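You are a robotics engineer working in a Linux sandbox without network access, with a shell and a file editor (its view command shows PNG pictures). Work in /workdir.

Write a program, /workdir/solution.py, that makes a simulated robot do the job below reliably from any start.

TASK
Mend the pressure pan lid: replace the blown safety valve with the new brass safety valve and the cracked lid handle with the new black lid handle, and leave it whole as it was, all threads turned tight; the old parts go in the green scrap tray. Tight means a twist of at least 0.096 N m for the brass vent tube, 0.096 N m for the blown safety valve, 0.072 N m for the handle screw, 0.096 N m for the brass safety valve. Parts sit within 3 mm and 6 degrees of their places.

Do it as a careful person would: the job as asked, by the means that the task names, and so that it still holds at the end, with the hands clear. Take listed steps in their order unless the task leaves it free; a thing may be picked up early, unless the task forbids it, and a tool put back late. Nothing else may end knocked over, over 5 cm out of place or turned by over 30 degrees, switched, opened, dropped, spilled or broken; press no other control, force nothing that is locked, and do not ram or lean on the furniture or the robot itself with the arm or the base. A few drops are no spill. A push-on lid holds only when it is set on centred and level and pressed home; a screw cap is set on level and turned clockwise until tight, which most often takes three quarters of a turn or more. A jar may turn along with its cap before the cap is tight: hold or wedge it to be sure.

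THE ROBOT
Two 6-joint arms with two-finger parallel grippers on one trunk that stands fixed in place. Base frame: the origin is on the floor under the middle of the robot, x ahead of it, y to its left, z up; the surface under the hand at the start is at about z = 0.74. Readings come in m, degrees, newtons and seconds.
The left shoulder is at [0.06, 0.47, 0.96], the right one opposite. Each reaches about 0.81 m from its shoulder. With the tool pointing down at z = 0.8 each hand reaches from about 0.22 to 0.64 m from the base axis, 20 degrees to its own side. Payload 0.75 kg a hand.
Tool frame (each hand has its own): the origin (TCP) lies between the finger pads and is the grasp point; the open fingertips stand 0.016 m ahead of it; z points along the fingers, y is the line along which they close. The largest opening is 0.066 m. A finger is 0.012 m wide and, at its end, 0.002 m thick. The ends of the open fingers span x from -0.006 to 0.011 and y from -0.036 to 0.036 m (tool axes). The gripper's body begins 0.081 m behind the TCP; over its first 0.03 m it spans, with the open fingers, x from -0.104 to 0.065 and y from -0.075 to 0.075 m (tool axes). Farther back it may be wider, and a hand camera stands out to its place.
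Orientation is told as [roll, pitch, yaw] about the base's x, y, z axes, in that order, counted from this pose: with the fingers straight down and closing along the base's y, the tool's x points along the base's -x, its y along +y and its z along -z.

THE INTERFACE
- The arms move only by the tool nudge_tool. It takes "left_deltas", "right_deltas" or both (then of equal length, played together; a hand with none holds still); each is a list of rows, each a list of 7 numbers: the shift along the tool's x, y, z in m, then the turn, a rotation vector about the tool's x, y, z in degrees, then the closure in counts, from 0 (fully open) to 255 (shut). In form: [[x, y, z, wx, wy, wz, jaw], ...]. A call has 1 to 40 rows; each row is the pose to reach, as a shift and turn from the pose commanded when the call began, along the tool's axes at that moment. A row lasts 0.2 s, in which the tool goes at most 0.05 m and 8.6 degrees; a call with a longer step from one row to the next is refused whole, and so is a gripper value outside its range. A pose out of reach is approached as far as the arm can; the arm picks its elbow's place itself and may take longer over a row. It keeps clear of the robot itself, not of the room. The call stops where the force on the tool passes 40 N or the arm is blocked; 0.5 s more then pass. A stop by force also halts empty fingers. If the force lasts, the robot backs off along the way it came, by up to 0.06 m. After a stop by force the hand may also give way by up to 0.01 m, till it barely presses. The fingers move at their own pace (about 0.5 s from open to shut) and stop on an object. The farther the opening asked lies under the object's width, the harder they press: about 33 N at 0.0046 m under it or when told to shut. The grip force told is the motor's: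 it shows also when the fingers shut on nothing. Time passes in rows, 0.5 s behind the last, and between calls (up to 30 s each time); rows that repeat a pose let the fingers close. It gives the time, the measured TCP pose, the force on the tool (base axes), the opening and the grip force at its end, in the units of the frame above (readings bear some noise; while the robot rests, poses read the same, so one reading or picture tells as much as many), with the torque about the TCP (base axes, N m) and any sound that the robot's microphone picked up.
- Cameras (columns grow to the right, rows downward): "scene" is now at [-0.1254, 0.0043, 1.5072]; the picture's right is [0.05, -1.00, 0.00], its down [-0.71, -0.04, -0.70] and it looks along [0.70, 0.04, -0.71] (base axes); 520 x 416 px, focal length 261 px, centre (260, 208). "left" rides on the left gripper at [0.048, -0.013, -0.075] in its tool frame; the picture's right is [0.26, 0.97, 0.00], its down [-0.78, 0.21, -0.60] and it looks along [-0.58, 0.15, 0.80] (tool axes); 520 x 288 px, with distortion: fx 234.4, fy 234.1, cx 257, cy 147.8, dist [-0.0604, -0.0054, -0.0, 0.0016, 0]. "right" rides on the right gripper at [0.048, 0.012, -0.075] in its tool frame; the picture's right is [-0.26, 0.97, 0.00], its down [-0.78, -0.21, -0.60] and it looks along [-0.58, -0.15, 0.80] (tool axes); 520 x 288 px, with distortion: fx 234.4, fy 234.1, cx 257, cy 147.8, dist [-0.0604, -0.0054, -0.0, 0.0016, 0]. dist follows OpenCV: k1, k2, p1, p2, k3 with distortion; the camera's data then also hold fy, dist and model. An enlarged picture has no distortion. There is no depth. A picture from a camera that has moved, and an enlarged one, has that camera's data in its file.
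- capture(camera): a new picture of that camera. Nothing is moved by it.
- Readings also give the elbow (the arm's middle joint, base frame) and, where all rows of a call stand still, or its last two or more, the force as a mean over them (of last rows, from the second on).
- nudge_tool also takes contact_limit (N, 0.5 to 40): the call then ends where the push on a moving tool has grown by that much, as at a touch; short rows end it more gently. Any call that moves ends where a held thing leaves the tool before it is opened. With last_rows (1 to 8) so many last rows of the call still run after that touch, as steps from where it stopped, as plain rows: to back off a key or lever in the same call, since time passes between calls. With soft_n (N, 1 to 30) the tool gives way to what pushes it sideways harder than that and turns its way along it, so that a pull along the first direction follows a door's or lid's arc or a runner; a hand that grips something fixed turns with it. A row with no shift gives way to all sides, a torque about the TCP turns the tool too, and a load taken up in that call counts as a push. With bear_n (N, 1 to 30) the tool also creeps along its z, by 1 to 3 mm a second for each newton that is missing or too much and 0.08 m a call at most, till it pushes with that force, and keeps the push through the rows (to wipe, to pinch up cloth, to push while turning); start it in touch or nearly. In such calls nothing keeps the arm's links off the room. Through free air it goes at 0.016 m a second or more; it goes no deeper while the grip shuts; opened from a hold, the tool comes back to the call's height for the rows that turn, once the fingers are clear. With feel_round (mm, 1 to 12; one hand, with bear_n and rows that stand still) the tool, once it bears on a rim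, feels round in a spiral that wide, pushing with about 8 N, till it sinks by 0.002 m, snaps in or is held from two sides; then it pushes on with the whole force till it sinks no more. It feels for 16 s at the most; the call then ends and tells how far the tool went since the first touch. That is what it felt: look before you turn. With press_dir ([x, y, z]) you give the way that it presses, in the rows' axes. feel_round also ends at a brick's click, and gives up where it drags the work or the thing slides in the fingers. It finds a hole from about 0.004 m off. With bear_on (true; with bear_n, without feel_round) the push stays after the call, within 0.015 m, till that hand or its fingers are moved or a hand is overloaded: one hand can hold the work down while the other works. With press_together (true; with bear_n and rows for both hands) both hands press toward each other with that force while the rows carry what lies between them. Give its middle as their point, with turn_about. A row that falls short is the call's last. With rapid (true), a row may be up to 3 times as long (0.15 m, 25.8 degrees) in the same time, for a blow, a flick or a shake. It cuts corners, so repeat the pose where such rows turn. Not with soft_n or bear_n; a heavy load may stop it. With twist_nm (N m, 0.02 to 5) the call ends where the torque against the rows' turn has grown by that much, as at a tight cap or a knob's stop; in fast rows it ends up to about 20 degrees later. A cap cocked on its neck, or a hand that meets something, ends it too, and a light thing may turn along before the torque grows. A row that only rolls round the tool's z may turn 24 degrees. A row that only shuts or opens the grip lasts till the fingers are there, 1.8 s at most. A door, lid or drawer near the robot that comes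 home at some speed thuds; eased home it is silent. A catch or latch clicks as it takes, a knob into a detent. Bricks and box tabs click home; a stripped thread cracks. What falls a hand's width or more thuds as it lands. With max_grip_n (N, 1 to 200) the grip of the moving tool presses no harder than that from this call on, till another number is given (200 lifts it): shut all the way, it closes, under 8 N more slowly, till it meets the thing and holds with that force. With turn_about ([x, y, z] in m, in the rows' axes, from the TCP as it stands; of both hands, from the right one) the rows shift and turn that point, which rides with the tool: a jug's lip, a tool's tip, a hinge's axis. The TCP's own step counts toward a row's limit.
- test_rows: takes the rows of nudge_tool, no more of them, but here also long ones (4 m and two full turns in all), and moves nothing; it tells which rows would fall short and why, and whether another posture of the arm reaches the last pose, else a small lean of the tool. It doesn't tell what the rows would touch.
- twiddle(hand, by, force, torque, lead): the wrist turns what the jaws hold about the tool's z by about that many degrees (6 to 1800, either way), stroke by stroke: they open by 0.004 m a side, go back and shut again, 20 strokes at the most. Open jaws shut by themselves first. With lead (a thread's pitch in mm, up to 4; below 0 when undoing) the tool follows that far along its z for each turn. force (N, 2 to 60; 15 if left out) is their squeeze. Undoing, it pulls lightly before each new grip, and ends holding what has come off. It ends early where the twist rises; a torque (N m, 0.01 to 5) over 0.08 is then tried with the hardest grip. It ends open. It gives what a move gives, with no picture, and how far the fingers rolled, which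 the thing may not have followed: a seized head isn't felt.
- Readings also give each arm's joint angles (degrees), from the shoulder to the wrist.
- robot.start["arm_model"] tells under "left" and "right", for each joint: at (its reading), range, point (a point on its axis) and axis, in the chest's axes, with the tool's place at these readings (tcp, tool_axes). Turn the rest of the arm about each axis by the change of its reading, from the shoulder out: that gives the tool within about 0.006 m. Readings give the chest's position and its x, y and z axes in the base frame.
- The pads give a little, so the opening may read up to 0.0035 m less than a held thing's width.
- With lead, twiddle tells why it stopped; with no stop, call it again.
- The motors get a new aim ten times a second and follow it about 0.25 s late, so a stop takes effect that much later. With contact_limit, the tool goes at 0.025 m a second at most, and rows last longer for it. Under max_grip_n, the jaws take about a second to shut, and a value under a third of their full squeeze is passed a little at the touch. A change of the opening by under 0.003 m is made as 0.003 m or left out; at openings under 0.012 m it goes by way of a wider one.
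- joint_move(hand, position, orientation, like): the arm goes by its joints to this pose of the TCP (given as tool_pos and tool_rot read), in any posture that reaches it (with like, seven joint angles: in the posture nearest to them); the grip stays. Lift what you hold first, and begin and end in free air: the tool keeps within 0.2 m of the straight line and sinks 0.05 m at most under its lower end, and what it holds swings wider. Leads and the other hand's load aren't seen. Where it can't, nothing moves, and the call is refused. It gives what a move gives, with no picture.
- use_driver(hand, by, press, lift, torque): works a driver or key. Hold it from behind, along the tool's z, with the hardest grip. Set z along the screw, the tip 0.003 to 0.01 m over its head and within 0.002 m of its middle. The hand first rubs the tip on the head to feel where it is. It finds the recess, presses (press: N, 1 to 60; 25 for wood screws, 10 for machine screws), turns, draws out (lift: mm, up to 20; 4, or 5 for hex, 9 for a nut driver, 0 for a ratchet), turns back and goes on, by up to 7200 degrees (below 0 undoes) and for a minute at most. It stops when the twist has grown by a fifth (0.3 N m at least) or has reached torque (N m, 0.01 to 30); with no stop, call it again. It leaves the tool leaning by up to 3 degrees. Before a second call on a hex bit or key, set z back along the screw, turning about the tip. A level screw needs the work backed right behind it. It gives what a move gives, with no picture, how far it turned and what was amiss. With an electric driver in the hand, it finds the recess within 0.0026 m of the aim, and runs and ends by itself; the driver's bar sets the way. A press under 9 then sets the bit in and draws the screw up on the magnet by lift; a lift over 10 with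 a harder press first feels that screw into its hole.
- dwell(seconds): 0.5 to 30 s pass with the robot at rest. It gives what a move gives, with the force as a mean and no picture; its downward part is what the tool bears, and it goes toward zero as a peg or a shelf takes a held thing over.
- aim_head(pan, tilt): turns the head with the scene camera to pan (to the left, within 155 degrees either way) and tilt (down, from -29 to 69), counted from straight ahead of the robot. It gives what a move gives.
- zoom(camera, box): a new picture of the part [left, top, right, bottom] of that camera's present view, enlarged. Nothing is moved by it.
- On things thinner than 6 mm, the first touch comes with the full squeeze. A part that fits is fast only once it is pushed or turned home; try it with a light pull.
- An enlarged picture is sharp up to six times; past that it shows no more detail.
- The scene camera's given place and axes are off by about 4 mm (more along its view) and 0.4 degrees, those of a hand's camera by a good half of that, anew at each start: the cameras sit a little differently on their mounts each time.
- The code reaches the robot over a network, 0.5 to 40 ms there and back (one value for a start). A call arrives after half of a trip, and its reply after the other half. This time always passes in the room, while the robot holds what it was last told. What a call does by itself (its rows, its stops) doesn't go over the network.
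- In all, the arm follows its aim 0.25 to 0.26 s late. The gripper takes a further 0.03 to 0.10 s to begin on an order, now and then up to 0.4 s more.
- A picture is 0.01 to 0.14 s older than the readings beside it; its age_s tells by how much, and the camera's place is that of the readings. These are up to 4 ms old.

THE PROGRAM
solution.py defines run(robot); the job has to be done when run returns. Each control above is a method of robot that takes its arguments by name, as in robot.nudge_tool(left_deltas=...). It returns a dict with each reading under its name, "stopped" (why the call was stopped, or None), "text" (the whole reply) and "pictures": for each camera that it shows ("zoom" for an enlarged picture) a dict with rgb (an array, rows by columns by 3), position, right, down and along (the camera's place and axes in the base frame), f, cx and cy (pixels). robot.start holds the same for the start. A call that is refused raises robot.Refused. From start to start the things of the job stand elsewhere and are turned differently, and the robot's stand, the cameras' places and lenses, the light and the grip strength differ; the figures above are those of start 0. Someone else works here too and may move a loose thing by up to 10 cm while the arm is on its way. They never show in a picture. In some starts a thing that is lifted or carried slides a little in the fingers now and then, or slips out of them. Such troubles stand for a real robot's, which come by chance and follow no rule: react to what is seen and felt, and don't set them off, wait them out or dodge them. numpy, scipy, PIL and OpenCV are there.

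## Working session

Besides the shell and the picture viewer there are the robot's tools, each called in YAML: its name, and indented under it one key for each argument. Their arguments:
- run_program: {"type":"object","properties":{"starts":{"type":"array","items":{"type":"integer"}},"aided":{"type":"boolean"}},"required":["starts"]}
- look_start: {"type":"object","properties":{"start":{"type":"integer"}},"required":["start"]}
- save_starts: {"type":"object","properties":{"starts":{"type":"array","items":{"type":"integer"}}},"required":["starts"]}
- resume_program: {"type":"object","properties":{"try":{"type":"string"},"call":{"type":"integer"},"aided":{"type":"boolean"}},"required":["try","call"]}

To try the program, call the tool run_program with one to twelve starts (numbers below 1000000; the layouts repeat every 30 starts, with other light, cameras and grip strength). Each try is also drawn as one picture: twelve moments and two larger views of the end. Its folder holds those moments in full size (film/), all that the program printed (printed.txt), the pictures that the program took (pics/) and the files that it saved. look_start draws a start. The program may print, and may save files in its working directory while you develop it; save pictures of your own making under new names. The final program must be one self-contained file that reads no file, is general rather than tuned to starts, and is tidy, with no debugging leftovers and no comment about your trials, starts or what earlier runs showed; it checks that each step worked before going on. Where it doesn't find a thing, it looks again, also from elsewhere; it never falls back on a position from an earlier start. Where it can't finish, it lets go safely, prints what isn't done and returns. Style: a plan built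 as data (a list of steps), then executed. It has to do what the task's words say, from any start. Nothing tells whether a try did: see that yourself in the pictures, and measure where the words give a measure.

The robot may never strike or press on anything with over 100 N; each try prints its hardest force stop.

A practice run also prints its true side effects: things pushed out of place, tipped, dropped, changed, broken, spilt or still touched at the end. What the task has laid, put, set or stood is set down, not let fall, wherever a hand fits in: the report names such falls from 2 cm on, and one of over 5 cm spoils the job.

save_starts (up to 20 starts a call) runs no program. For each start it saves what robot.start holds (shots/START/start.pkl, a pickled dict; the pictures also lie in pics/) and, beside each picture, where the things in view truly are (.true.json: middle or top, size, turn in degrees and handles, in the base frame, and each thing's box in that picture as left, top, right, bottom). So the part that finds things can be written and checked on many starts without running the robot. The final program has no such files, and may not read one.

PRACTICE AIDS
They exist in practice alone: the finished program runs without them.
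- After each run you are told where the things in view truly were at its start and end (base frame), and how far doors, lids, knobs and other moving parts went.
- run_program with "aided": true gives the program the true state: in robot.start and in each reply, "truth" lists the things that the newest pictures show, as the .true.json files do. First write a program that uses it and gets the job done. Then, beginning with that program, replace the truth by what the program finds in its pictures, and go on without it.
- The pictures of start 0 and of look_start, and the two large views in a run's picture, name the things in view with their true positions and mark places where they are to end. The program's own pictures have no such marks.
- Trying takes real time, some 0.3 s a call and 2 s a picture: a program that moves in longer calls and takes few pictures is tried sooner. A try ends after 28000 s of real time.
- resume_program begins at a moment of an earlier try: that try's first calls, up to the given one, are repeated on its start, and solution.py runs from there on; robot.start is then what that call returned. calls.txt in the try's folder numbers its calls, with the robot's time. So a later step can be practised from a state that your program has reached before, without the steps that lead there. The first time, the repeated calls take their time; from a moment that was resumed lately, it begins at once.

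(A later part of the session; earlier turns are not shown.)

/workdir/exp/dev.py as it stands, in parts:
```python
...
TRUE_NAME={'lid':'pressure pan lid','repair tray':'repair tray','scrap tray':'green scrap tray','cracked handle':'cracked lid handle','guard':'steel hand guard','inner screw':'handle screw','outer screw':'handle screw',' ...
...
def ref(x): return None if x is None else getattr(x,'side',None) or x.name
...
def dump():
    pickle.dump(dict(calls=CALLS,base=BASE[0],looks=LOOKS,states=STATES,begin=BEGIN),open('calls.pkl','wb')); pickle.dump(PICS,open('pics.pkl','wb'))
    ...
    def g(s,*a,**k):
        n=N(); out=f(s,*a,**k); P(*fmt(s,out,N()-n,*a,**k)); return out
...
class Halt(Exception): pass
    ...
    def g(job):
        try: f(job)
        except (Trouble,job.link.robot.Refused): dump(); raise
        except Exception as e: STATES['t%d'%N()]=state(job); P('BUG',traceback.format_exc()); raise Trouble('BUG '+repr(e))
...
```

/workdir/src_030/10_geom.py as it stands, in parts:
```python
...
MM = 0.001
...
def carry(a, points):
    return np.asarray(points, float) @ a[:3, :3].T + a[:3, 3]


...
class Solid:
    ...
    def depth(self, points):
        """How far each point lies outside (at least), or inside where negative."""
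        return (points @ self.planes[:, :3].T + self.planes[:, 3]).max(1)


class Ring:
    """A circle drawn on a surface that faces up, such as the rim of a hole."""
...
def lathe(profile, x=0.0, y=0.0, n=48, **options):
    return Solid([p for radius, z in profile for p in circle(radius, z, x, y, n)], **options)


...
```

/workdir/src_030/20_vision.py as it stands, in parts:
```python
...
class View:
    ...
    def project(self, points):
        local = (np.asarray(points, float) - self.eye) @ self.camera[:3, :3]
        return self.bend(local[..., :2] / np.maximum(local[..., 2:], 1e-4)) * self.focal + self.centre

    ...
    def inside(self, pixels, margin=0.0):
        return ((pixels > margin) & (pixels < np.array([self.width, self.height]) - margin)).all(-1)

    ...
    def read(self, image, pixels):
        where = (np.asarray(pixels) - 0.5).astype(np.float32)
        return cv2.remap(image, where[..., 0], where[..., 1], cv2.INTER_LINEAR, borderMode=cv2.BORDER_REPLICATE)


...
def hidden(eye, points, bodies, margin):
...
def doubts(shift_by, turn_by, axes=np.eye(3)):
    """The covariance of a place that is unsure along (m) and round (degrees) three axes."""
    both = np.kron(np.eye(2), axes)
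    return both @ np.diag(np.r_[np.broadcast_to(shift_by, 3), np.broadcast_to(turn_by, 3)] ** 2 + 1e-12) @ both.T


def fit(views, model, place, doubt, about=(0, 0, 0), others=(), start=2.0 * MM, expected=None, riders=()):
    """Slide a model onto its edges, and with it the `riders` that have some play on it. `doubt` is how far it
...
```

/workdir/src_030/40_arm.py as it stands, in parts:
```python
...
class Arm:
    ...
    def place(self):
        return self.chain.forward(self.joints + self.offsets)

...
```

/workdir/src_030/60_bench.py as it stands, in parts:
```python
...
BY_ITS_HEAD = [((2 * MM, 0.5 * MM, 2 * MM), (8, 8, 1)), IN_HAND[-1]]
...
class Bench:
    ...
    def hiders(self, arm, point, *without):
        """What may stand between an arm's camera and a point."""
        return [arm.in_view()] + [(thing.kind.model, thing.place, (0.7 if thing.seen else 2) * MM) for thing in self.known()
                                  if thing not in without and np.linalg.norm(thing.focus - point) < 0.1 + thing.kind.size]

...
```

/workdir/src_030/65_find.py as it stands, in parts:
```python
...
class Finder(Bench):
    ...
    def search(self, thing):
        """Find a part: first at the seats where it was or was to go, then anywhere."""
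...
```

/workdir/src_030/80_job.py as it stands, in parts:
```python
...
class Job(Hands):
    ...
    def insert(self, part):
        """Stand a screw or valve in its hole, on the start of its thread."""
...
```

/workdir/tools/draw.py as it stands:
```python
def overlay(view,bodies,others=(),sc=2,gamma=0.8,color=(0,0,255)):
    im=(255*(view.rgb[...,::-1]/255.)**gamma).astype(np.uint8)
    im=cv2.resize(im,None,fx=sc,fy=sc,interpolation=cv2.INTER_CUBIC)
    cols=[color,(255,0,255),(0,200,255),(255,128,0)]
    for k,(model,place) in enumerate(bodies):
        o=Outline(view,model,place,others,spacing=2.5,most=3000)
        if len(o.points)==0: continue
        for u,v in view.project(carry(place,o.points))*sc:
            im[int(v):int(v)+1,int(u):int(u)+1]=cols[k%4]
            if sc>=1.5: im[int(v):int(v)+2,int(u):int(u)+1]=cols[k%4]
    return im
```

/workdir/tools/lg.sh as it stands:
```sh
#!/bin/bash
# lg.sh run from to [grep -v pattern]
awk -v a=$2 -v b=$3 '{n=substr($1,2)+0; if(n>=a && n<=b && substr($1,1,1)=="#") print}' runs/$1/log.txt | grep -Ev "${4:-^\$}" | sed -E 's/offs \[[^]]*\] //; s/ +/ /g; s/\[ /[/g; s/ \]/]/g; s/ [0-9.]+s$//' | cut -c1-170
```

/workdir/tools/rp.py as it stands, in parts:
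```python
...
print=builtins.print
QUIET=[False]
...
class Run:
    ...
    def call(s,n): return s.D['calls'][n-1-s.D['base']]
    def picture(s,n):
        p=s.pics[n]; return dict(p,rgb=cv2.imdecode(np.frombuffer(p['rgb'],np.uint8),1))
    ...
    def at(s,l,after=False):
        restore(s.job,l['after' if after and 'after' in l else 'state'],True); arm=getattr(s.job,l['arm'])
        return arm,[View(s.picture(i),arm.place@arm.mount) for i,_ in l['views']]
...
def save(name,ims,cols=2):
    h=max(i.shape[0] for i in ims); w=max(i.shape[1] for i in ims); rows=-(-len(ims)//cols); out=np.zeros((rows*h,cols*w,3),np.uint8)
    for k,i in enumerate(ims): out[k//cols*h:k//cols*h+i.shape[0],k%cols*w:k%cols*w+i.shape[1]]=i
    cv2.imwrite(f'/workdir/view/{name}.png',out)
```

```bash
cd /workdir; cat /tmp/w/cm.py; echo ------; cat /tmp/w/cm5.py; python3 /tmp/w/cm.py 030_start34 707 765
```

```text
import sys; sys.path.insert(0,'/workdir/tools')
from rp import *
QUIET[0]=True
def series(run):
    R=Run(run); job=R.job; arm=job.left; C=arm.told.copy(); out=[]; t0=0
    for k,c in enumerate(R.D['calls']):
        rep=c['reply']
        if 'left_tool_pos' not in rep: continue
        job.link.now=rep; q0=arm.joints.copy(); arm.read()
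        rows=c['args'].get('left_deltas')
        if rows:
            r=rows[-1]; C=C@pose(r[:3],turn(r[3:6]))
            if rep['stopped']: C=arm.told.copy()
        cq=arm.chain.solve(C,arm.joints)
        out.append(dict(n=k+1,rows=len(rows or []),q=arm.joints.copy(),cq=cq,t=rep['t'],F=arm.force,stopped=rep['stopped'],control=c['control']))
    return out
if __name__=='__main__':
    S=series(sys.argv[1]); a,b=int(sys.argv[2]),int(sys.argv[3])
    for p,s in zip(S,S[1:]):
        if a<=s['n']<=b: print(s['n'],s['rows'],'dt %.1f'%(s['t']-p['t']),'dcmd',' '.join('%5.2f'%x for x in s['cq']-p['cq']),'| dq',' '.join('%5.2f'%x for x in s['q']-p['q']),'| lead',' '.join('%5.2f'%x for x in s['cq']-s['q']))
------
import pickle,numpy as np
np.set_printoptions(precision=2,suppress=True,linewidth=200)
seqs=pickle.load(open('/tmp/w/seqs.pkl','rb'))
rows=[]
for q in seqs:
    if len(q)<9: continue
    for i,s in enumerate(q):
        if s['d'][1]>0.8 and s['dq'][1]>0.25 and np.abs(s['d'][[3,4]]).max()<0.25 and s['F'][2]<3:
            bias=np.array([np.median([x['lead'][j]-0.18*np.clip(x['d'][j]/0.25,-1,1) for x in q if x is not s]) for j in range(6)])
            want=s['cq']-(s['q']-s['dq'])-bias   # command relative to the old position
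            rows.append(np.r_[want,s['dq']])
rows=np.array(rows); print(len(rows))
for j in (0,2,3,4,5):
    w,d=rows[:,j],rows[:,6+j]; print(j,'want sd',w.std().round(2),'dq mean %.2f sd %.2f'%(d.mean(),d.std()),'slope',np.polyfit(w,d,1),'resid',(d-np.polyval(np.polyfit(w,d,1),w)).std().round(2), np.quantile(d,[.05,.25,.5,.75,.95]))
print(np.corrcoef(rows[:,6:].T))
# pure holds
rows=np.array([s['dq'] for q in seqs for s in q if np.abs(s['d']).max()<0.02]); print('holds',len(rows),rows.std(0))
707 3 dt 1.1 dcmd -0.13  3.43  1.24  2.05 -3.00 -3.54 | dq -0.01  3.39  0.30  1.64 -2.46 -3.07 | lead -0.09  0.49  0.59  0.25 -0.47 -0.62
708 3 dt 1.2 dcmd -0.08  1.64  0.13  1.23 -1.60 -2.10 | dq  0.02  1.80  0.13  1.28 -1.53 -2.15 | lead -0.20  0.33  0.58  0.20 -0.54 -0.56
709 3 dt 1.1 dcmd  0.06  0.32 -0.28 -0.03 -0.35 -0.19 | dq -0.02  0.48 -0.02  0.36 -0.28 -0.66 | lead -0.11  0.16  0.32 -0.19 -0.61 -0.09
710 3 dt 1.2 dcmd -0.03 -1.50  0.09 -0.29  0.12  0.44 | dq -0.01 -0.06  0.14  0.05 -0.43  0.00 | lead -0.13 -1.28  0.27 -0.53 -0.07  0.34
711 3 dt 1.1 dcmd -0.01 -0.08 -0.05 -0.20  0.20  0.30 | dq  0.01 -0.14 -0.00 -0.04  0.00  0.12 | lead -0.15 -1.21  0.22 -0.69  0.13  0.53
714 6 dt 2.8 dcmd -0.39  2.68 -2.70 -1.54  3.30 -2.13 | dq -0.37  1.15 -2.13 -1.86  3.51 -1.53 | lead -0.17  0.33 -0.34 -0.37 -0.08 -0.07
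715 3 dt 1.1 dcmd  0.04 -0.67 -0.10  0.33  0.09 -0.73 | dq  0.02  0.09 -0.24 -0.01  0.23 -0.64 | lead -0.15 -0.44 -0.20 -0.03 -0.22 -0.16
716 3 dt 1.2 dcmd  0.00  0.03 -0.29  0.17  0.12  0.10 | dq  0.01 -0.01 -0.35  0.02  0.11  0.04 | lead -0.17 -0.40 -0.15  0.13 -0.21 -0.10
719 3 dt 2.2 dcmd  0.02 -0.14  0.32  0.33 -0.35 -1.03 | dq -0.03  0.04 -0.10  0.46 -0.24 -0.66 | lead -0.11 -0.58  0.27  0.00 -0.32 -0.47
720 5 dt 1.5 dcmd -0.04  1.72 -0.05  0.02  0.12  0.11 | dq  0.24  0.56 -0.04  0.41  0.17  0.08 | lead -0.39  0.58  0.26 -0.39 -0.37 -0.44
721 4 dt 1.4 dcmd  0.24  0.12 -0.04  0.41  0.17  0.08 | dq -0.01  0.08 -0.13 -0.07  0.14  0.06 | lead -0.14  0.62  0.36  0.08 -0.34 -0.42
722 4 dt 1.3 dcmd -0.01 -2.23 -0.11 -0.37  0.56  0.05 | dq -0.03 -0.04 -0.02 -0.06  0.41 -0.45 | lead -0.12 -1.57  0.27 -0.22 -0.20  0.08
723 4 dt 1.4 dcmd  0.03 -0.27  0.13 -1.15 -0.46  1.14 | dq -0.00 -0.20 -0.03 -1.01 -0.07  1.11 | lead -0.09 -1.65  0.43 -0.36 -0.59  0.11
724 3 dt 1.1 dcmd  0.01 -0.15  0.09 -0.24 -0.23  0.14 | dq  0.07 -0.12  0.03 -0.41 -0.25  0.60 | lead -0.15 -1.68  0.48 -0.18 -0.57 -0.35
725 3 dt 1.2 dcmd -0.19  0.97 -0.57 -0.08  0.74 -0.28 | dq  0.00 -0.05  0.03  0.02 -0.07 -0.16 | lead -0.34 -0.65 -0.12 -0.28  0.24 -0.46
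726 3 dt 1.1 dcmd -0.07  0.18 -0.22  0.01  0.50 -0.15 | dq -0.18  0.02 -0.13 -0.05  0.70 -0.48 | lead -0.22 -0.49 -0.20 -0.22  0.05 -0.13
729 3 dt 2.2 dcmd  0.04  0.01  0.42  0.57 -0.80 -1.04 | dq -0.02  0.02 -0.04  0.48 -0.30 -0.93 | lead -0.16 -0.50  0.26 -0.12 -0.45 -0.24
730 3 dt 1.1 dcmd -0.01  0.10 -0.07  0.10 -0.38  0.01 | dq  0.08 -0.06  0.10  0.19 -0.45 -0.06 | lead -0.25 -0.33  0.09 -0.21 -0.38 -0.17
731 3 dt 1.2 dcmd  0.03 -0.21 -0.03 -0.35 -0.20 -0.06 | dq  0.01  0.02 -0.03 -0.01  0.02 -0.14 | lead -0.23 -0.56  0.09 -0.55 -0.60 -0.09
732 3 dt 1.2 dcmd  0.01 -0.00  0.02 -0.29 -0.13  0.33 | dq  0.04  0.01 -0.07 -0.27  0.02  0.55 | lead -0.26 -0.57  0.18 -0.57 -0.75 -0.31
733 3 dt 1.1 dcmd  0.06  0.01  0.06 -0.20 -0.13  0.10 | dq  0.21 -0.05  0.08 -0.35 -0.38  0.11 | lead -0.40 -0.51  0.15 -0.42 -0.49 -0.32
734 3 dt 1.2 dcmd  0.16 -0.21  0.00 -0.58 -0.33  0.55 | dq  0.28 -0.01 -0.12 -0.65 -0.34  0.84 | lead -0.53 -0.71  0.28 -0.35 -0.48 -0.61
735 3 dt 1.1 dcmd  0.18 -0.07 -0.12 -0.93  0.07  0.63 | dq  0.14 -0.07  0.03 -0.44 -0.19  0.14 | lead -0.48 -0.71  0.13 -0.83 -0.21 -0.11
736 4 dt 1.3 dcmd  0.12  1.10 -0.16  0.09 -0.12 -0.09 | dq  0.07 -0.04  0.03 -0.20 -0.15  0.26 | lead -0.43  0.43 -0.06 -0.54 -0.19 -0.46
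737 4 dt 1.4 dcmd  0.07 -0.07  0.04 -0.20 -0.15  0.26 | dq  0.09 -0.01 -0.05 -0.24 -0.06  0.08 | lead -0.45  0.38  0.02 -0.50 -0.28 -0.28
738 4 dt 1.4 dcmd  0.12 -2.32 -0.00 -0.49  0.32  0.06 | dq -0.13 -0.54 -0.14 -0.77  0.09 -0.16 | lead -0.20 -1.41  0.16 -0.23 -0.04 -0.06
739 5 dt 1.5 dcmd -0.88  2.10 -0.04  2.37  1.45 -1.06 | dq -0.79  0.36 -0.04  1.91  1.43 -0.72 | lead -0.30  0.33  0.16  0.23 -0.03 -0.40
740 3 dt 1.2 dcmd  0.06  0.28  0.13  0.51  0.17  0.10 | dq -0.04  0.29 -0.01  0.84  0.24 -0.24 | lead -0.20  0.32  0.30 -0.10 -0.10 -0.05
743 3 dt 2.0 dcmd -0.00 -0.77  0.03  0.28 -0.55 -0.64 | dq -0.00  0.02  0.03  0.01 -0.02 -0.20 | lead -0.20 -0.48  0.30  0.16 -0.63 -0.49
744 3 dt 1.2 dcmd -0.04  0.16  0.04  0.09 -0.39 -0.29 | dq  0.04 -0.03  0.07  0.15 -0.68 -0.33 | lead -0.28 -0.29  0.27  0.11 -0.33 -0.46
745 3 dt 1.1 dcmd  0.04 -0.20 -0.03 -0.26  0.16  0.07 | dq  0.00 -0.01  0.00 -0.01  0.01  0.01 | lead -0.24 -0.48  0.25 -0.15 -0.18 -0.40
746 3 dt 1.2 dcmd -0.01  0.04 -0.03 -0.11  0.16  0.01 | dq  0.01 -0.00 -0.02 -0.18  0.11  0.20 | lead -0.25 -0.44  0.23 -0.08 -0.13 -0.59
747 5 dt 1.5 dcmd  0.00  1.57  0.05  0.02 -0.12  0.11 | dq  0.00  0.14 -0.02  0.25  0.05 -0.05 | lead -0.26  0.99  0.30 -0.31 -0.30 -0.43
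748 5 dt 1.6 dcmd  0.00  0.06 -0.02  0.25  0.06 -0.05 | dq  0.20  0.40  0.04  0.59 -0.00 -0.01 | lead -0.45  0.66  0.24 -0.65 -0.25 -0.47
749 3 dt 1.1 dcmd  0.21 -2.20  0.07  0.34  0.35 -0.02 | dq -0.11  0.04 -0.01 -0.03  0.35 -0.66 | lead -0.14 -1.58  0.32 -0.28 -0.25  0.17
750 3 dt 1.2 dcmd -0.01 -0.27  0.04 -1.09 -0.23  1.26 | dq  0.03 -0.47 -0.05 -1.29 -0.12  1.46 | lead -0.18 -1.38  0.41 -0.09 -0.35 -0.03
753 3 dt 2.1 dcmd -0.03  0.74 -0.08 -0.10 -0.73 -0.76 | dq  0.13 -0.08  0.05 -0.04 -0.57 -0.01 | lead -0.34 -0.56  0.28 -0.14 -0.51 -0.78
754 3 dt 1.2 dcmd  0.07 -0.21 -0.06 -0.47 -0.35 -0.48 | dq  0.11 -0.03 -0.02 -0.36 -0.08 -0.17 | lead -0.39 -0.74  0.24 -0.25 -0.78 -1.09
755 3 dt 1.3 dcmd  0.05 -0.21 -0.02 -0.36 -0.38  0.10 | dq  0.08 -0.06 -0.01 -0.20 -0.47 -0.36 | lead -0.42 -0.89  0.23 -0.40 -0.70 -0.63
756 3 dt 1.2 dcmd  0.12 -0.03 -0.04 -0.39  0.02  0.55 | dq  0.03 -0.02  0.03 -0.09 -0.08 -0.17 | lead -0.33 -0.89  0.17 -0.70 -0.59  0.09
757 3 dt 1.1 dcmd  0.04  0.05  0.03 -0.38 -0.08  0.77 | dq  0.14 -0.05 -0.06 -0.60 -0.18  1.18 | lead -0.42 -0.80  0.25 -0.48 -0.50 -0.32
758 3 dt 1.2 dcmd  0.10 -0.04  0.06 -0.44  0.12  0.11 | dq  0.12 -0.00 -0.10 -0.53  0.01  0.29 | lead -0.44 -0.84  0.41 -0.40 -0.39 -0.50
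759 3 dt 1.1 dcmd  0.07  0.10  0.03 -0.35  0.10  0.44 | dq  0.09 -0.02  0.02 -0.37 -0.03  0.11 | lead -0.45 -0.72  0.42 -0.38 -0.26 -0.17
760 4 dt 1.4 dcmd  0.09  1.22  0.02 -0.11 -0.12 -0.09 | dq  0.11  0.10 -0.01 -0.09 -0.05 -0.08 | lead -0.47  0.40  0.45 -0.40 -0.33 -0.19
761 4 dt 1.3 dcmd  0.11 -0.02 -0.00 -0.09 -0.05 -0.08 | dq -0.00  0.06 -0.10 -0.04  0.08 -0.04 | lead -0.37  0.32  0.54 -0.45 -0.46 -0.22
762 4 dt 1.4 dcmd  0.02 -2.25 -0.08 -0.34  0.55 -0.05 | dq -0.16 -0.58  0.07 -0.57 -0.00 -0.23 | lead -0.19 -1.35  0.39 -0.22  0.09 -0.04
763 5 dt 1.6 dcmd -0.94  2.10 -0.02  2.89  1.44 -1.03 | dq -0.89  0.37  0.05  2.52  1.20 -0.93 | lead -0.24  0.39  0.32  0.16  0.34 -0.14
764 3 dt 1.1 dcmd  0.02  0.24 -0.13  0.75  0.41 -0.20 | dq -0.10  0.51 -0.11  0.85  1.21 -0.20 | lead -0.11  0.13  0.30  0.06 -0.46 -0.13
765 3 dt 1.2 dcmd -0.03 -0.68  0.05  0.29 -0.51 -0.23 | dq -0.03 -0.03  0.10  0.27 -0.66 -0.13 | lead -0.12 -0.53  0.25  0.08 -0.32 -0.23
```

```bash
cd /workdir; cat > /tmp/w/sb.py <<'E'
import sys,re; sys.path.insert(0,'/workdir/tools')
from rp import *
QUIET[0]=True
def screw(r=4.5,top=4,L=18,rs=2.5,ring=2.75,rt=3.64,h=2.8): return [lathe([(r, 0), (r, h), (rt, top)]), Ring(0, 0, top, ring), lathe([(rs-0.5, -L), (rs, -L+0.7), (rs, 0)], fold=60, weight=2)]
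V={'now':screw(),'x1.018':screw(4.58,4.07,18.32,2.545,2.8,3.7,2.85),'L18.4':screw(L=18.4),'r4.6':screw(r=4.6,rt=3.72,ring=2.8),'rs2.58':screw(rs=2.58)}
out={k:[] for k in V}
for run in sorted(glob.glob('/workdir/runs/030_*')):
    name=run.split('/')[-1]; R=Run(name); L=open(run+'/log.txt').read().split('\n')
    for i,l in enumerate(L):
        m=re.search(r'PUT left (\w+ screw) (repair tray|lid)',l)
        if not m: continue
        last=None; h=None
        for x in L[i+1:i+120]:
            if 'PUT' in x or 'STEP' in x or '>>>' in x or 'bear 2' in x: break
            if 'refit' in x: last=int(x.split()[0][1:])
            if ' sink ' in x:
                left=float(re.search(r'left (\S+)',x).group(1))
                if m.group(2)=='lid' and left>2.5 and h is None: h=left-3.2; n=last; break
                if m.group(2)!='lid': h=left; n=last
        if h is None: continue
        look=[l for l in R.looks if l['n']==n and l['f']=='refit'][-1]; row=[]
        for k,model in V.items():
            arm,views=R.at(look,True); t=R.job.things[m.group(1)]; z0=carry(t.place,t.kind.foot)[2]; place=t.place
            axes=place[:3,:3].T@arm.place[:3,:3]
            for _ in range(2):
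                s=fit(views,model,place,doubts(*BY_ITS_HEAD[0],axes),t.kind.focus,R.job.hiders(arm,t.focus,t),0.6*MM); place=s.place
            e=h+(carry(place,t.kind.foot)[2]-z0)*1e3; out[k].append((e,s.score)); row.append('%5.1f/%.2f'%(e,s.score))
        print(name[9:],n,m.group(1)[:5],m.group(2)[:3],'%.1f'%h,*row)
for k,v in out.items(): print(k,np.round(np.mean(v,0),2).tolist(),np.round(np.std(v,0),2).tolist())
E
python3 /tmp/w/sb.py; grep STEP runs/030_start32/log.txt | cut -c1-90
```

```text
16 439 inner rep 1.6   1.9/0.94   0.6/0.93   1.8/0.93   0.5/0.92   1.5/0.93
16 490 outer rep 1.3   1.3/0.88   0.1/0.89   1.2/0.89  -0.1/0.86   1.2/0.88
16 992 inner lid 1.3   1.3/0.92  -0.0/0.92   1.2/0.92  -0.1/0.94   1.2/0.92
30 582 inner rep 1.7   1.7/0.92   0.0/0.93   1.6/0.93   0.3/0.94   1.4/0.94
31 386 inner rep 1.8   1.6/0.89   0.2/0.88   1.5/0.89   0.3/0.91   1.6/0.89
31 443 outer rep 1.7   1.7/0.91   0.4/0.89   1.7/0.90   0.3/0.91   1.7/0.91
32 368 inner rep 1.3   1.2/0.97  -0.3/0.95   1.2/0.95  -0.3/0.93   1.0/0.95
32 423 outer rep 1.4   1.4/0.92  -0.2/0.89   1.4/0.91  -0.2/0.90   1.2/0.91
32 902 inner lid 1.0   1.1/0.84  -0.4/0.85   1.0/0.84  -0.3/0.85   0.9/0.86
32 975 outer lid 0.9   1.0/0.94  -0.3/0.90   0.9/0.92  -0.2/0.92   0.6/0.91
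33 339 inner rep 1.8   1.7/0.86   0.3/0.91   1.7/0.87   0.3/0.91   1.6/0.89
33 397 outer rep 1.9   1.9/0.91   0.5/0.89   1.8/0.91   0.8/0.90   1.5/0.90
33 885 inner lid 0.0  -0.1/0.85  -1.3/0.84  -0.3/0.82  -1.4/0.86  -0.4/0.85
33 944 outer lid 0.4   0.4/0.88  -1.2/0.88   0.3/0.89  -0.8/0.91   0.2/0.88
34 416 inner rep 1.8   2.1/0.90   0.8/0.89   1.8/0.91   1.0/0.92   1.7/0.90
34 462 outer rep 1.7   1.7/0.87   0.2/0.88   1.6/0.87  -0.1/0.89   1.6/0.88
34 1153 outer lid 0.4   0.4/0.87  -1.0/0.90   0.3/0.87  -1.1/0.89   0.3/0.87
34 1209 outer lid -0.3  -0.3/0.91  -1.7/0.91  -0.3/0.90  -1.7/0.91  -0.3/0.89
37 398 inner rep 1.3   1.2/0.96  -0.3/0.95   1.1/0.96  -0.2/0.97   1.0/0.94
37 449 outer rep 1.4   1.4/0.90   0.1/0.91   1.4/0.90  -0.1/0.90   1.3/0.91
37 973 inner lid -0.4  -0.4/0.87  -1.8/0.88  -0.4/0.85  -1.7/0.85  -0.5/0.84
37 1081 inner rep 2.0   2.0/0.92   0.5/0.93   2.0/0.91   0.6/0.92   1.9/0.90
37 1184 inner lid 1.2   1.3/0.89  -0.2/0.86   1.2/0.90  -0.2/0.87   1.2/0.87
41 397 inner rep 1.1   1.0/0.94  -0.6/0.96   1.0/0.94  -0.5/0.95   0.8/0.95
41 452 outer rep 1.6   1.6/0.91   0.4/0.87   1.6/0.90   0.2/0.88   1.5/0.91
42 351 inner rep 1.4   1.4/0.94  -0.2/0.95   1.3/0.93  -0.1/0.93   1.1/0.94
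42 405 outer rep 2.0   2.0/0.94   0.5/0.96   2.0/0.94   0.4/0.97   1.9/0.95
47 385 inner rep 1.5   1.5/0.92  -0.0/0.94   1.4/0.92  -0.1/0.93   1.4/0.93
47 450 outer rep 1.6   1.6/0.90   0.1/0.92   1.6/0.92   0.0/0.92   1.6/0.90
48 375 inner rep 1.6   1.6/0.92   0.1/0.94   1.5/0.90   0.2/0.92   1.4/0.92
48 423 outer rep 0.9   0.9/0.88  -0.5/0.86   0.8/0.87  -0.6/0.84   0.8/0.86
8 423 inner rep 0.7   0.6/0.88  -0.8/0.89   0.5/0.88  -0.8/0.89   0.5/0.87
8 471 outer rep 1.1   1.1/0.86  -0.4/0.85   1.0/0.86  -0.6/0.85   0.9/0.85
8 1107 inner lid 0.8   0.8/0.91  -0.5/0.91   0.6/0.91  -0.5/0.90   0.7/0.91
8 1172 outer lid 1.1   1.1/0.89  -0.2/0.93   1.0/0.90   0.0/0.91   0.8/0.88
now [1.21, 0.9] [0.62, 0.03]
x1.018 [-0.2, 0.9] [0.62, 0.03]
L18.4 [1.14, 0.9] [0.62, 0.03]
r4.6 [-0.2, 0.9] [0.62, 0.03]
rs2.58 [1.05, 0.9] [0.62, 0.03]
#0 STEP 0 find the things t 0.0 real 0
#43 STEP 1 pull the lid within reach t 51.7 real 111
#74 STEP 2 undo the outer screw t 93.9 real 188
#199 STEP 3 undo the inner screw t 353.7 real 823
#334 STEP 4 stand the inner screw in the rack t 621.3 real 1450
#379 STEP 5 stand the outer screw in the rack t 673.7 real 1529
#435 STEP 6 lay the guard in the repair tray t 750.2 real 1631
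#487 STEP 6 lay the guard in the repair tray t 824.8 real 1724
#487 STEP 7 lay the cracked handle in the scrap tray t 824.8 real 1724
#525 STEP 8 undo the blown valve t 881.7 real 1789
#571 STEP 9 put the blown valve in the scrap tray t 999.2 real 1932
#624 STEP 10 stand the new valve in its hole t 1083.7 real 2035
#678 STEP 11 screw the new valve in t 1151.5 real 2110
#722 STEP 12 tighten the new valve t 1250.5 real 2234
#753 STEP 13 put the new handle on t 1289.4 real 2296
#819 STEP 14 put the guard on t 1366.1 real 2414
#866 STEP 15 stand the inner screw in its hole t 1424.7 real 2497
#934 STEP 16 stand the outer screw in its hole t 1507.0 real 2660
#1007 STEP 17 screw the outer screw in t 1596.3 real 2808
#1131 STEP 18 screw the inner screw in t 1838.9 real 3401
#1211 STEP 19 tighten the inner screw t 2031.6 real 3821
#1394 STEP 20 tighten the outer screw t 2239.3 real 4418
#1530 STEP 21 slide the lid back t 2390.9 real 4908
```

```bash
cd /workdir; tools/lg.sh 030_start31 484 560 'travel|bear|plumb|grip' | head -40; tools/lg.sh 030_start41 486 560 'travel|bear|plumb|grip' | head -40;  tools/lg.sh 030_start32 460 490 'travel|bear|plumb|grip' | head -40
```

```text
#486 refit l guard 0.71 n294 w0 moved [-1.1 0.6 -0.7 0.8 0.9 -2.5] on left [-121.1 5. 76.] y-2 t1 TRUE 388 62 826 y-116 t2
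#486 PUT left guard repair tray [160. -10. -46.] 180 cost 0.3 lean 1 open 48 q [9. 38. 92. 7. 49. 14.]
#488 STOPPED stopped in row 8 (left hand): the held thing left the tool; the commanded pose is now the measured one
#488 >>> Setback in 'lay the guard in the repair tray': the left arm stopped: stopped in row 8 (left hand): the held thing left the tool; the commanded pose is now the me
#491 SET DOWN guard 3 None True
#491 SEARCH guard [([454.0, 116.0, 779.0], 0)]
#504 guesses 496 [484.6 174.5] 0.91@560,279 0.89@492,272 0.88@462,268
#504 guesses 497 [261.6 174.5] 0.90@348,259 0.85@238,180 0.73@259,135
#504 guesses 498 [707.6 174.5] 0.76@733,248 0.76@758,138 0.74@596,284
#504 guesses 499 [484.6 -48.5] 0.66@486,-151 0.65@442,56 0.64@374,-157
#504 guesses 500 [484.6 397.5] 0.85@592,286 0.81@566,450 0.74@534,293
#504 guesses 501 [261.6 -48.5] 0.92@238,-14 0.85@226,-20 0.80@237,18
#504 guesses 502 [261.6 397.5] 0.93@238,310 0.87@235,328 0.85@228,507
#504 guesses 503 [707.6 -48.5] 0.79@738,-151 0.78@789,0 0.73@794,-113
#504 guesses 504 [707.6 397.5] 0.76@605,292 0.67@597,286 0.64@639,296
#506 guesses 506 [484.6 174.5] 0.87@591,247 0.86@519,270 0.82@488,98
#510 sight l repair tray 0.88 n429 w0 [-2. 0.1 -1.6 0.1 0.3 -0.3] at 479 389 y6.4 TRUE 478 379 760 y-83 t0
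#511 identify guard [560.1 279.4 765.] True [67. 67. 37. 38. 72. 70. 78. 65. 62. 77. 46. 39. 39. 37. 66. 44. 35. 37. 68. 33. 40. 39.] [543.6 306.7 751.8] t1 repair tray T
#511 FOUND guard repair tray
#511 STEP 6 lay the guard in the repair tray t 869.1 real 1865
#511 STEP 7 lay the cracked handle in the scrap tray t 869.1 real 1865
#517 sight r lid 0.55 n664 w0 [13.8 8.4 -3.1 -0. -1.5 -0.9] at 437 151 y-118.9 TRUE 428 140 760 y-119 t0
#517 refit r cracked handle 0.89 n412 w0 moved [-2.2 -4.3 -0.5 -0.4 -0.3 -1.4] on lid [-1.6 0.3 -1.1] y-2 t0 TRUE 364 24 769 y-119 t0
#517 TAKE right cracked handle cost 0.7 lean 7 open 44 tip [171.3 0. 35.9] q [58. 47. 69. 0. 58. 0.]
#520 sight r lid 0.50 n406 w0 [1.1 4.9 -0.1 0.1 -0. 0.2] at 437 152 y-118.7 TRUE 428 140 760 y-119 t0
#520 refit r cracked handle 0.90 n473 w0 moved [-1. -0.9 -0.8 1.3 -0.2 -0.6] on lid [-2.4 1.7 -2.] y-3 t1 TRUE 364 24 769 y-119 t0
#521 settle 0 [-1.1 0.3 -1. 0. -0.1 0.3]
#523 sight r lid 0.54 n391 w0 [0.7 -0.3 -0.1 0.1 0. 0.1] at 436 151 y-118.6 TRUE 428 140 760 y-119 t0
#523 refit r cracked handle 0.91 n497 w0 moved [-1.2 0.2 -0.6 -0.4 0.4 -0.1] on lid [-3.8 1.7 -2.] y-3 t0 TRUE 364 24 769 y-119 t0
#526 line_up 3 [0. -0.1 -21.6 0.3 -0.1 -0.1]
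#528 line_up 1 [-0.2 -0.5 -2.5 0.4 -0.2 -0.1]
#530 sink 2 left 0.6 xyz [348.9 8.9 775.] F [-1. -0.6 2.2]
#533 refit r cracked handle 0.93 n302 w0 moved [-0.2 -0. 0.2 0.1 -0.3 -0.1] on right [-166.3 0.1 71.7] y0 t0 TRUE 363 22 787 y-119 t0
#533 PUT right cracked handle scrap tray [130. 20.8 -47.2] 180 cost 0.4 lean 6 open 45 q [31. 36. 92. 3. 58. 27.]
#538 sight r scrap tray 0.99 n95 w0 [12.9 4.1 0.3 0. -0.1 -2.1] at 472 -240 y0.6 TRUE 469 -243 755 y-87 t0
#539 refit r cracked handle 0.95 n305 w0 moved [0.2 -0. -0.2 0.1 0. 0.1] on right [-166.1 -0.2 71.6] y0 t12 TRUE 449 -197 788 y-175 t13
#545 settle 2 [0.6 0.6 1.1 0.1 -0.3 -0.1]
#547 line_up 2 [-1.7 -1.3 -3.3 -0.3 0.4 -0.2]
#549 sink 2 left 0.7 xyz [515.9 -218. 749.2] F [-0.1 -1.1 7.5]
#554 sight r scrap tray 1.00 n62 w0 [0.5 0.7 -1. -0.1 -0.1 -0.2] at 473 -239 y0.4 TRUE 469 -243 755 y-87 t0
#487 refit l guard 0.79 n325 w0 moved [-0.4 0.4 0.1 -0.1 -0.2 -1.6] on left [-121.5 1.9 73.1] y-1 t0 TRUE 436 90 824 y-111 t2
#487 PUT left guard repair tray [30. 90. -46.] -90 cost 0.3 lean 1 open 48 q [3. 45. 77. 5. 56. 95.]
#489 STOPPED stopped in row 11 (left hand): the held thing left the tool; the commanded pose is now the measured one
#489 >>> Setback in 'lay the guard in the repair tray': the left arm stopped: stopped in row 11 (left hand): the held thing left the tool; the commanded pose is now the m
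#492 SET DOWN guard 3 None True
#492 SEARCH guard [([533.0, 227.0, 779.0], 0)]
#505 guesses 497 [536.4 280.6] 0.75@493,351 0.74@585,372 0.72@517,352
#505 guesses 498 [313.4 280.6] 1.00@260,208 0.97@261,354 0.86@258,181
#505 guesses 499 [536.4 503.6] 0.85@501,449 0.79@525,502 0.74@587,555
#505 guesses 500 [759.4 280.6] 0.86@852,345 0.85@822,338 0.84@653,354
#505 guesses 501 [536.4 57.6] 0.74@464,130 0.71@444,53 0.64@460,92
#505 guesses 502 [313.4 57.6] 0.85@258,42 0.84@266,7 0.81@302,-25
#505 guesses 503 [313.4 503.6] 0.99@278,499 0.96@234,450 0.92@287,399
#505 guesses 504 [759.4 57.6] 0.81@840,57 0.68@795,61 0.67@806,-56
#505 guesses 505 [759.4 503.6] 0.77@653,505 0.75@646,555 0.75@643,543
#507 guesses 507 [536.4 280.6] 1.09@554,386 1.02@509,344 0.93@598,346
#509 sight l repair tray 0.91 n247 w0 [-1.4 -0.9 -1.4 -0. 0.2 -0.3] at 533 463 y1.6 TRUE 540 455 760 y-89 t0
#512 sight l repair tray 0.94 n411 w0 [-0.2 0.3 0.1 0. -0. -0.2] at 533 463 y1.5 TRUE 540 455 760 y-89 t0
#513 identify guard [555. 386.7 767.] False [28. 27. 40. 30. 33. 34. 41. 38. 37. 39. 38. 45. 47. 70. 40. 51. 35. 33. 66. 31. 42. 36.]
#517 sight l repair tray 0.94 n377 w0 [-0. 0.9 -0.1 0. -0. 0.1] at 533 464 y1.6 TRUE 540 455 760 y-89 t0
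#518 identify guard [509.1 344.3 758.8] False [4. 4. 45. 45. 46. 46. 47. 47. 50. 49. 35. 53. 52. 28. 46. 61. 61. 54. 47. 61. 61. 56.]
#522 sight l repair tray 0.95 n366 w0 [-0.1 -0. -0.2 0. -0. 0.1] at 533 464 y1.6 TRUE 540 455 760 y-89 t0
#523 identify guard [598.2 346.1 758.8] True [70. 70. 35. 51. 50. 29. 20. 22. 73. 77. 39. 54. 54. 39. 45. 65. 57. 22. 48. 52. 58. 55.] [595. 364. 757.] t84 repair tray TR
#523 FOUND guard repair tray
#523 STEP 6 lay the guard in the repair tray t 902.9 real 1770
#523 STEP 7 lay the cracked handle in the scrap tray t 902.9 real 1770
#528 sight l lid 0.63 n394 w0 [0. 1.2 1.3 0.2 -0.2 0.3] at 462 194 y-109.1 TRUE 462 174 760 y-109 t0
#528 refit l cracked handle 0.89 n598 w0 moved [-0.1 0.5 -0.2 0. 0.2 0.2] on lid [-0.1 5.4 0.2] y-2 t0 TRUE 416 50 769 y-112 t0
#535 sight r lid 0.49 n600 w0 [6.1 -1.6 -2.1 3. -1.6 3.2] at 459 193 y-108.9 TRUE 462 174 760 y-109 t0
#535 refit r cracked handle 0.79 n485 w0 moved [-2.5 -0.1 -0.7 0.3 -0.5 -0.5] on lid [-2.2 6.4 -1.4] y-3 t0 TRUE 416 50 769 y-112 t0
#535 TAKE right cracked handle cost 1.8 lean 22 open 44 tip [170.1 0. 37.1] q [55. 48. 69. 5. 42. -20.]
#538 sight r lid 0.58 n311 w0 [-0.6 1.3 -1.7 0.4 -0.2 -0.6] at 459 193 y-108.9 TRUE 462 174 760 y-109 t0
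#538 refit r cracked handle 0.85 n481 w0 moved [1. 1.1 -0.3 0.2 -0. 0.7] on lid [-1.3 6.4 -1.7] y-2 t0 TRUE 416 50 769 y-112 t0
#543 settle 4 [1.2 1.6 -0.1 0. -0.4 0.]
#545 sight r lid 0.59 n406 w0 [0.3 0.1 0.1 -0.1 0.1 0.2] at 459 193 y-108.9 TRUE 462 174 760 y-109 t0
#545 refit r cracked handle 0.85 n509 w0 moved [-0.5 -0.4 -0. -0.1 0.2 -0.1] on lid [-1.9 6.2 -1.3] y-2 t0 TRUE 416 50 769 y-112 t0
#546 line_up 1 [0.2 0. -20.6 -0. 0. -0.3]
#550 line_up 3 [-0.1 -0.6 -1.8 -0.2 0. -0.1]
#552 sink 2 left -0.8 xyz [402.2 34.7 776.2] F [-1.9 -3.7 2.6]
#555 refit r cracked handle 0.82 n331 w0 moved [-0.2 0.4 -0.2 -0. -0.1 -0.4] on right [-144.1 1.3 114.2] y0 t0 TRUE 416 49 786 y-112 t0
#460 PUT left guard repair tray [160. -10. -46.] 180 cost 0.3 lean 0 open 48 q [9. 35. 99. 3. 46. 7.]
#465 sight l repair tray 0.93 n360 w0 [-1. 1.5 -0.9 0.2 0.1 -0.4] at 453 414 y-2.8 TRUE 452 408 760 y-93 t0
#465 >>> Setback in 'lay the guard in the repair tray': the guard has slipped out of the fingers
#468 SET DOWN guard 3 None True
#471 SEARCH guard [([493.0, 390.0, 755.0], 0)]
#481 guesses 476 [530.3 434.5] 1.05@493,392 0.76@495,504 0.73@544,465
#481 guesses 477 [307.3 434.5] 0.89@394,461 0.81@399,514 0.75@330,411
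#481 guesses 478 [530.3 657.5] 0.89@480,767 0.74@452,768 0.67@459,742
#481 guesses 479 [530.3 211.5] 0.90@552,300 0.71@577,313 0.71@492,324
#481 guesses 480 [307.3 657.5] 0.75@193,558 0.63@225,646 0.57@234,621
#481 guesses 481 [307.3 211.5] 0.78@321,309 0.76@372,307 0.73@345,309
#483 sight l repair tray 0.86 n202 w0 [0.2 -0.3 0.1 -0. -0. 0.1] at 453 414 y-2.8 TRUE 452 408 760 y-93 t0
#486 sight l repair tray 0.88 n498 w0 [-0.3 0.3 0. -0. 0. 0.] at 453 414 y-2.8 TRUE 452 408 760 y-93 t0
#487 identify guard [493.1 392.3 755.] True [80. 81. 82. 82. 82. 82. 82. 82. 82. 82. 74. 97. 78. 59. 82. 82. 82. 82. 82. 82. 82. 82.] [494. 395.5 754.] t0 repair tray TRU
#487 FOUND guard repair tray
#487 STEP 6 lay the guard in the repair tray t 824.8 real 1724
#487 STEP 7 lay the cracked handle in the scrap tray t 824.8 real 1724
```

```bash
cd /workdir; cat > /tmp/w/pv2.py <<'E'
import sys; sys.path.insert(0,'/workdir/tools')
from rp import *
ims=[]; sc=float(sys.argv[1]); cols=int(sys.argv[2]); RS={}
for a in sys.argv[3:]:
    run,ns=a.split(':'); R=RS.setdefault(run,None) or Run(run if '_' in run else '030_start'+run); RS[run]=R
    for n in map(int,ns.split(',')):
        im=cv2.resize(R.picture(n)['rgb'][...,::-1],None,fx=sc,fy=sc,interpolation=cv2.INTER_AREA if sc<1 else cv2.INTER_CUBIC).copy(); cv2.putText(im,run+':'+str(n),(5,20),0,0.6,(0,255,255),2); ims.append(im)
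save('pv',ims,cols)
E
python3 /tmp/w/pv2.py 1.4 2 31:496,506 41:497,507
```

```text
(no output)
```

View /workdir/view/pv.png

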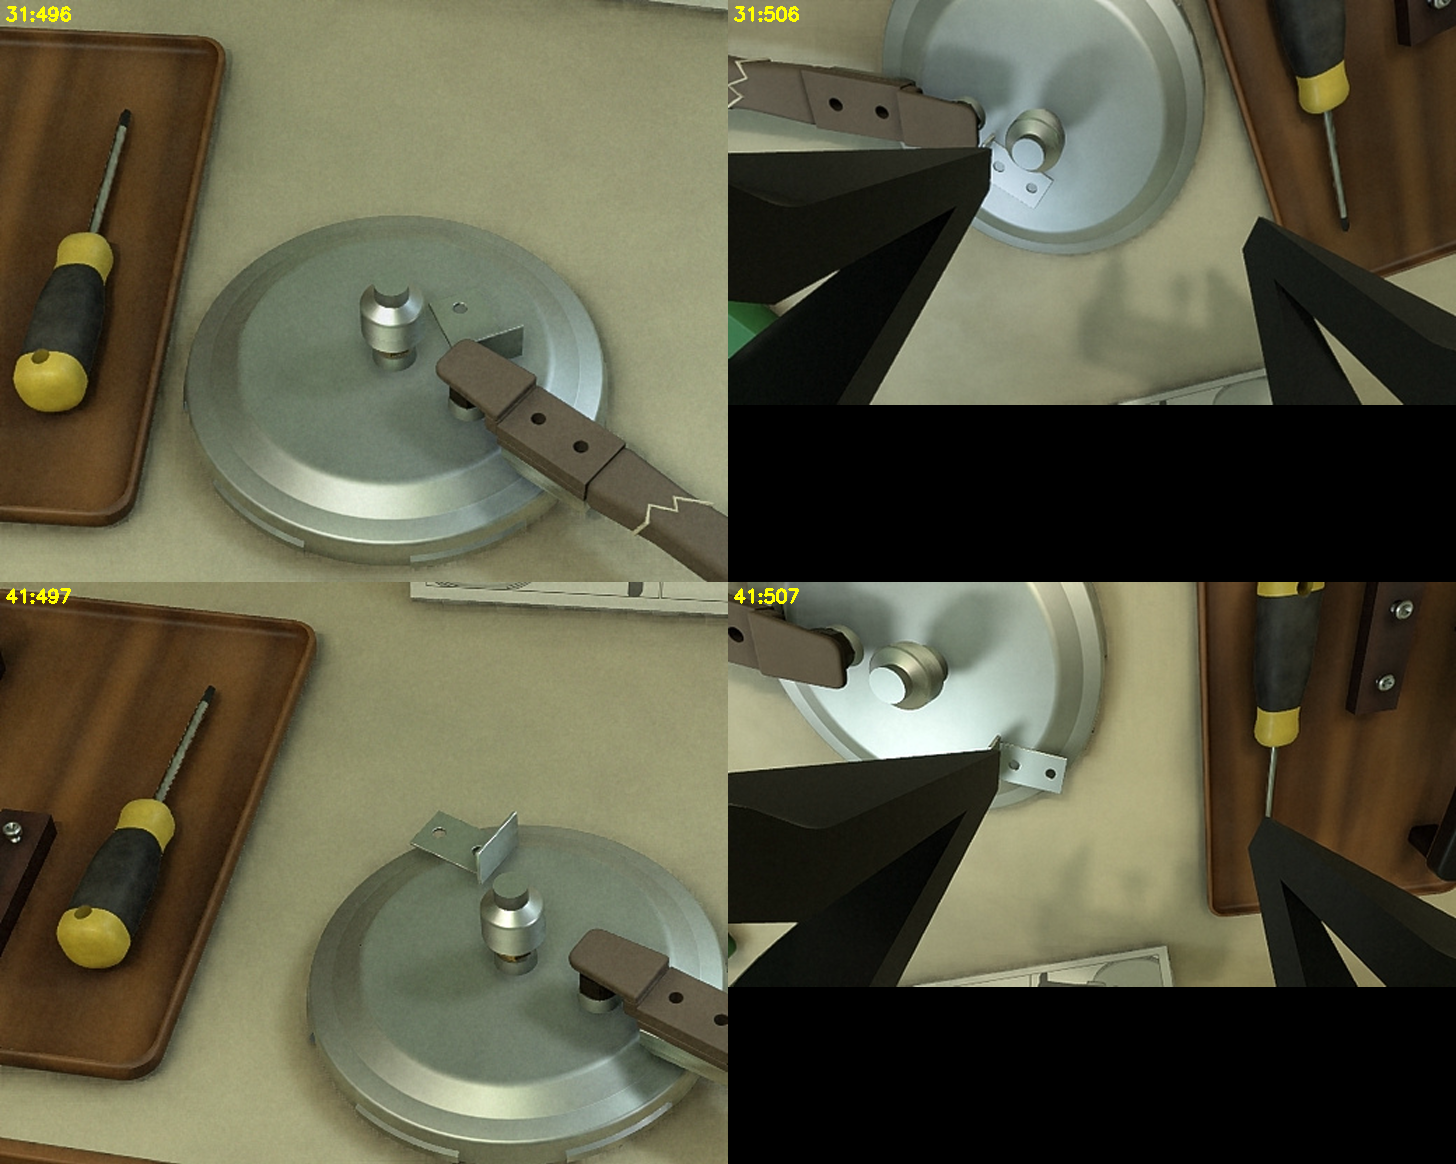

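```bash
cd /workdir; cat > /tmp/w/col.py <<'E'
import sys,re; sys.path.insert(0,'/workdir/tools')
from rp import *
QUIET[0]=True
def inner(model):
    c=np.vstack([p.points for p in model]); g=np.random.default_rng(0).uniform(c.min(0),c.max(0),(6000,3))
    return g[np.min([p.depth(g) for p in model if p.blocks],0)<0][:150]
rows=[]
for run in sorted(glob.glob('/workdir/runs/030_*')+glob.glob('/workdir/runs/029_*')):
    name=run.split('/')[-1]
    try: R=Run(name)
    except Exception as e: continue
    cnt=Counter()
    for l in R.looks:
        if l['f']!='refit' or l.get('score',0)<0.7: continue
        try: arm,views=R.at(l,True)
        except Exception as e: continue
        t=R.job.things[l['thing']]; key=(t.name,ref(t.holder))
        cnt[key]+=1
        if cnt[key]%6!=1: continue
        tr=[x for x in R.call(l['n'])['reply'].get('truth') or [] if x['name']==TRUE_NAME[t.name] and 'centre' in x]
        mid=carry(t.place,t.kind.middle)
        if not tr or min(np.linalg.norm(np.array(x['centre'])-mid) for x in tr)>0.028: continue
        v=views[0]; pts=carry(t.place,inner(t.kind.model)); px=v.project(pts); ok=v.inside(px,1)
        for m,p,mg in R.job.hiders(arm,t.focus,t): ok&=~hidden(v.eye,pts,[(m,p)],0)
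        if ok.sum()<20: continue
        c=v.read(v.smooth,px[ok][None])[0]; L=np.log(c+8)
        f=v.read(v.smooth,v.project(carry(arm.place,[[(0.0,s*(arm.opening/2+0.005),-0.002) for s in (-1,1)]])))[0]
        rows.append((t.name,ref(t.holder),name,l['n'],np.median(L[:,0]-L[:,2]),np.median(L[:,1]-(L[:,0]+L[:,2])/2),np.median(c.mean(1))))
pickle.dump(rows,open('/tmp/w/col.pkl','wb'))
for k in sorted({(r[0].split()[-1] if 'screw' in r[0] else r[0],str(r[1])) for r in rows}):
    a=np.array([r[4:] for r in rows if (r[0].split()[-1] if 'screw' in r[0] else r[0],str(r[1]))==k])
    print(k,len(a),*['['+' '.join('%.2f'%x for x in np.quantile(a[:,j],[0,.05,.5,.95,1]))+']' for j in range(3)])
E
time python3 /tmp/w/col.py
```

```text
('blown valve', 'None') 10 [0.06 0.10 0.19 0.30 0.30] [0.07 0.08 0.10 0.14 0.14] [16.42 16.59 24.86 37.04 44.79]
('blown valve', 'left') 11 [0.07 0.08 0.20 0.29 0.31] [0.09 0.09 0.11 0.12 0.13] [7.56 9.38 12.74 20.81 21.31]
('blown valve', 'lid') 43 [-0.07 0.03 0.22 0.33 0.36] [0.07 0.08 0.11 0.15 0.18] [7.91 11.11 25.29 44.79 48.02]
('blown valve', 'right') 19 [0.10 0.11 0.32 0.44 0.47] [0.07 0.08 0.12 0.17 0.19] [3.96 4.70 17.81 22.85 24.92]
('blown valve', 'scrap tray') 20 [0.12 0.13 0.24 0.37 0.38] [0.08 0.09 0.12 0.20 0.28] [8.86 12.98 23.20 41.84 60.97]
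('cracked handle', 'None') 2 [0.08 0.08 0.08 0.08 0.08] [0.07 0.07 0.07 0.07 0.07] [78.00 78.03 78.24 78.46 78.48]
('cracked handle', 'left') 2 [0.11 0.11 0.12 0.13 0.13] [0.09 0.09 0.09 0.09 0.09] [41.76 41.83 42.49 43.16 43.23]
('cracked handle', 'lid') 39 [0.08 0.08 0.18 0.29 0.38] [0.03 0.04 0.06 0.08 0.09] [49.40 61.84 76.87 99.96 102.51]
('cracked handle', 'right') 20 [0.10 0.12 0.24 0.31 0.37] [0.02 0.05 0.06 0.09 0.09] [50.21 51.00 71.65 94.64 94.91]
('cracked handle', 'scrap tray') 21 [0.07 0.09 0.15 0.29 0.42] [0.02 0.05 0.07 0.08 0.08] [51.57 57.62 67.85 87.82 130.99]
('guard', 'left') 33 [-0.19 -0.10 0.08 0.18 0.27] [0.09 0.10 0.12 0.17 0.20] [47.19 52.17 74.77 109.16 127.82]
('guard', 'lid') 74 [-0.24 -0.11 -0.02 0.09 0.19] [0.05 0.08 0.12 0.17 0.18] [39.28 48.27 73.94 127.34 155.13]
('guard', 'repair tray') 19 [-0.20 -0.04 0.08 0.38 0.38] [0.02 0.03 0.09 0.13 0.13] [37.56 41.14 63.66 101.69 109.94]
('new handle', 'left') 16 [-0.26 -0.12 0.03 0.13 0.22] [0.11 0.11 0.14 0.18 0.20] [11.04 13.08 20.92 34.62 38.57]
('new handle', 'lid') 32 [-0.45 -0.29 -0.17 -0.05 -0.04] [0.00 0.01 0.08 0.13 0.14] [17.09 19.19 32.83 91.85 102.03]
('new handle', 'repair tray') 17 [-0.32 -0.15 -0.01 0.09 0.16] [0.08 0.11 0.13 0.15 0.16] [12.66 13.07 20.12 29.25 35.25]
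('new valve', 'None') 23 [0.64 0.69 0.95 1.14 1.19] [0.27 0.28 0.36 0.48 0.48] [54.08 57.36 75.38 123.15 123.81]
('new valve', 'left') 33 [0.57 0.64 1.00 1.28 1.31] [0.27 0.27 0.37 0.45 0.46] [29.26 32.72 61.71 143.75 155.07]
('new valve', 'lid') 45 [0.39 0.53 0.87 1.14 1.22] [0.19 0.23 0.37 0.45 0.48] [40.03 47.87 61.32 171.38 221.97]
('new valve', 'repair tray') 5 [0.76 0.77 1.08 1.12 1.13] [0.32 0.34 0.41 0.44 0.44] [60.48 61.23 78.91 99.50 100.04]
('screw', 'left') 69 [-0.34 -0.31 -0.01 0.11 0.21] [0.09 0.10 0.13 0.18 0.20] [29.81 36.13 57.35 91.22 116.64]
('screw', 'lid') 356 [-0.32 -0.17 0.01 0.12 0.20] [0.06 0.09 0.15 0.20 0.22] [29.04 33.43 55.12 107.69 152.50]
('screw', 'repair tray') 46 [-0.26 -0.10 -0.00 0.08 0.12] [0.08 0.08 0.10 0.12 0.15] [71.78 80.91 96.62 131.37 141.02]
real	0m43.275s
user	1m20.692s
sys	0m0.906s
```

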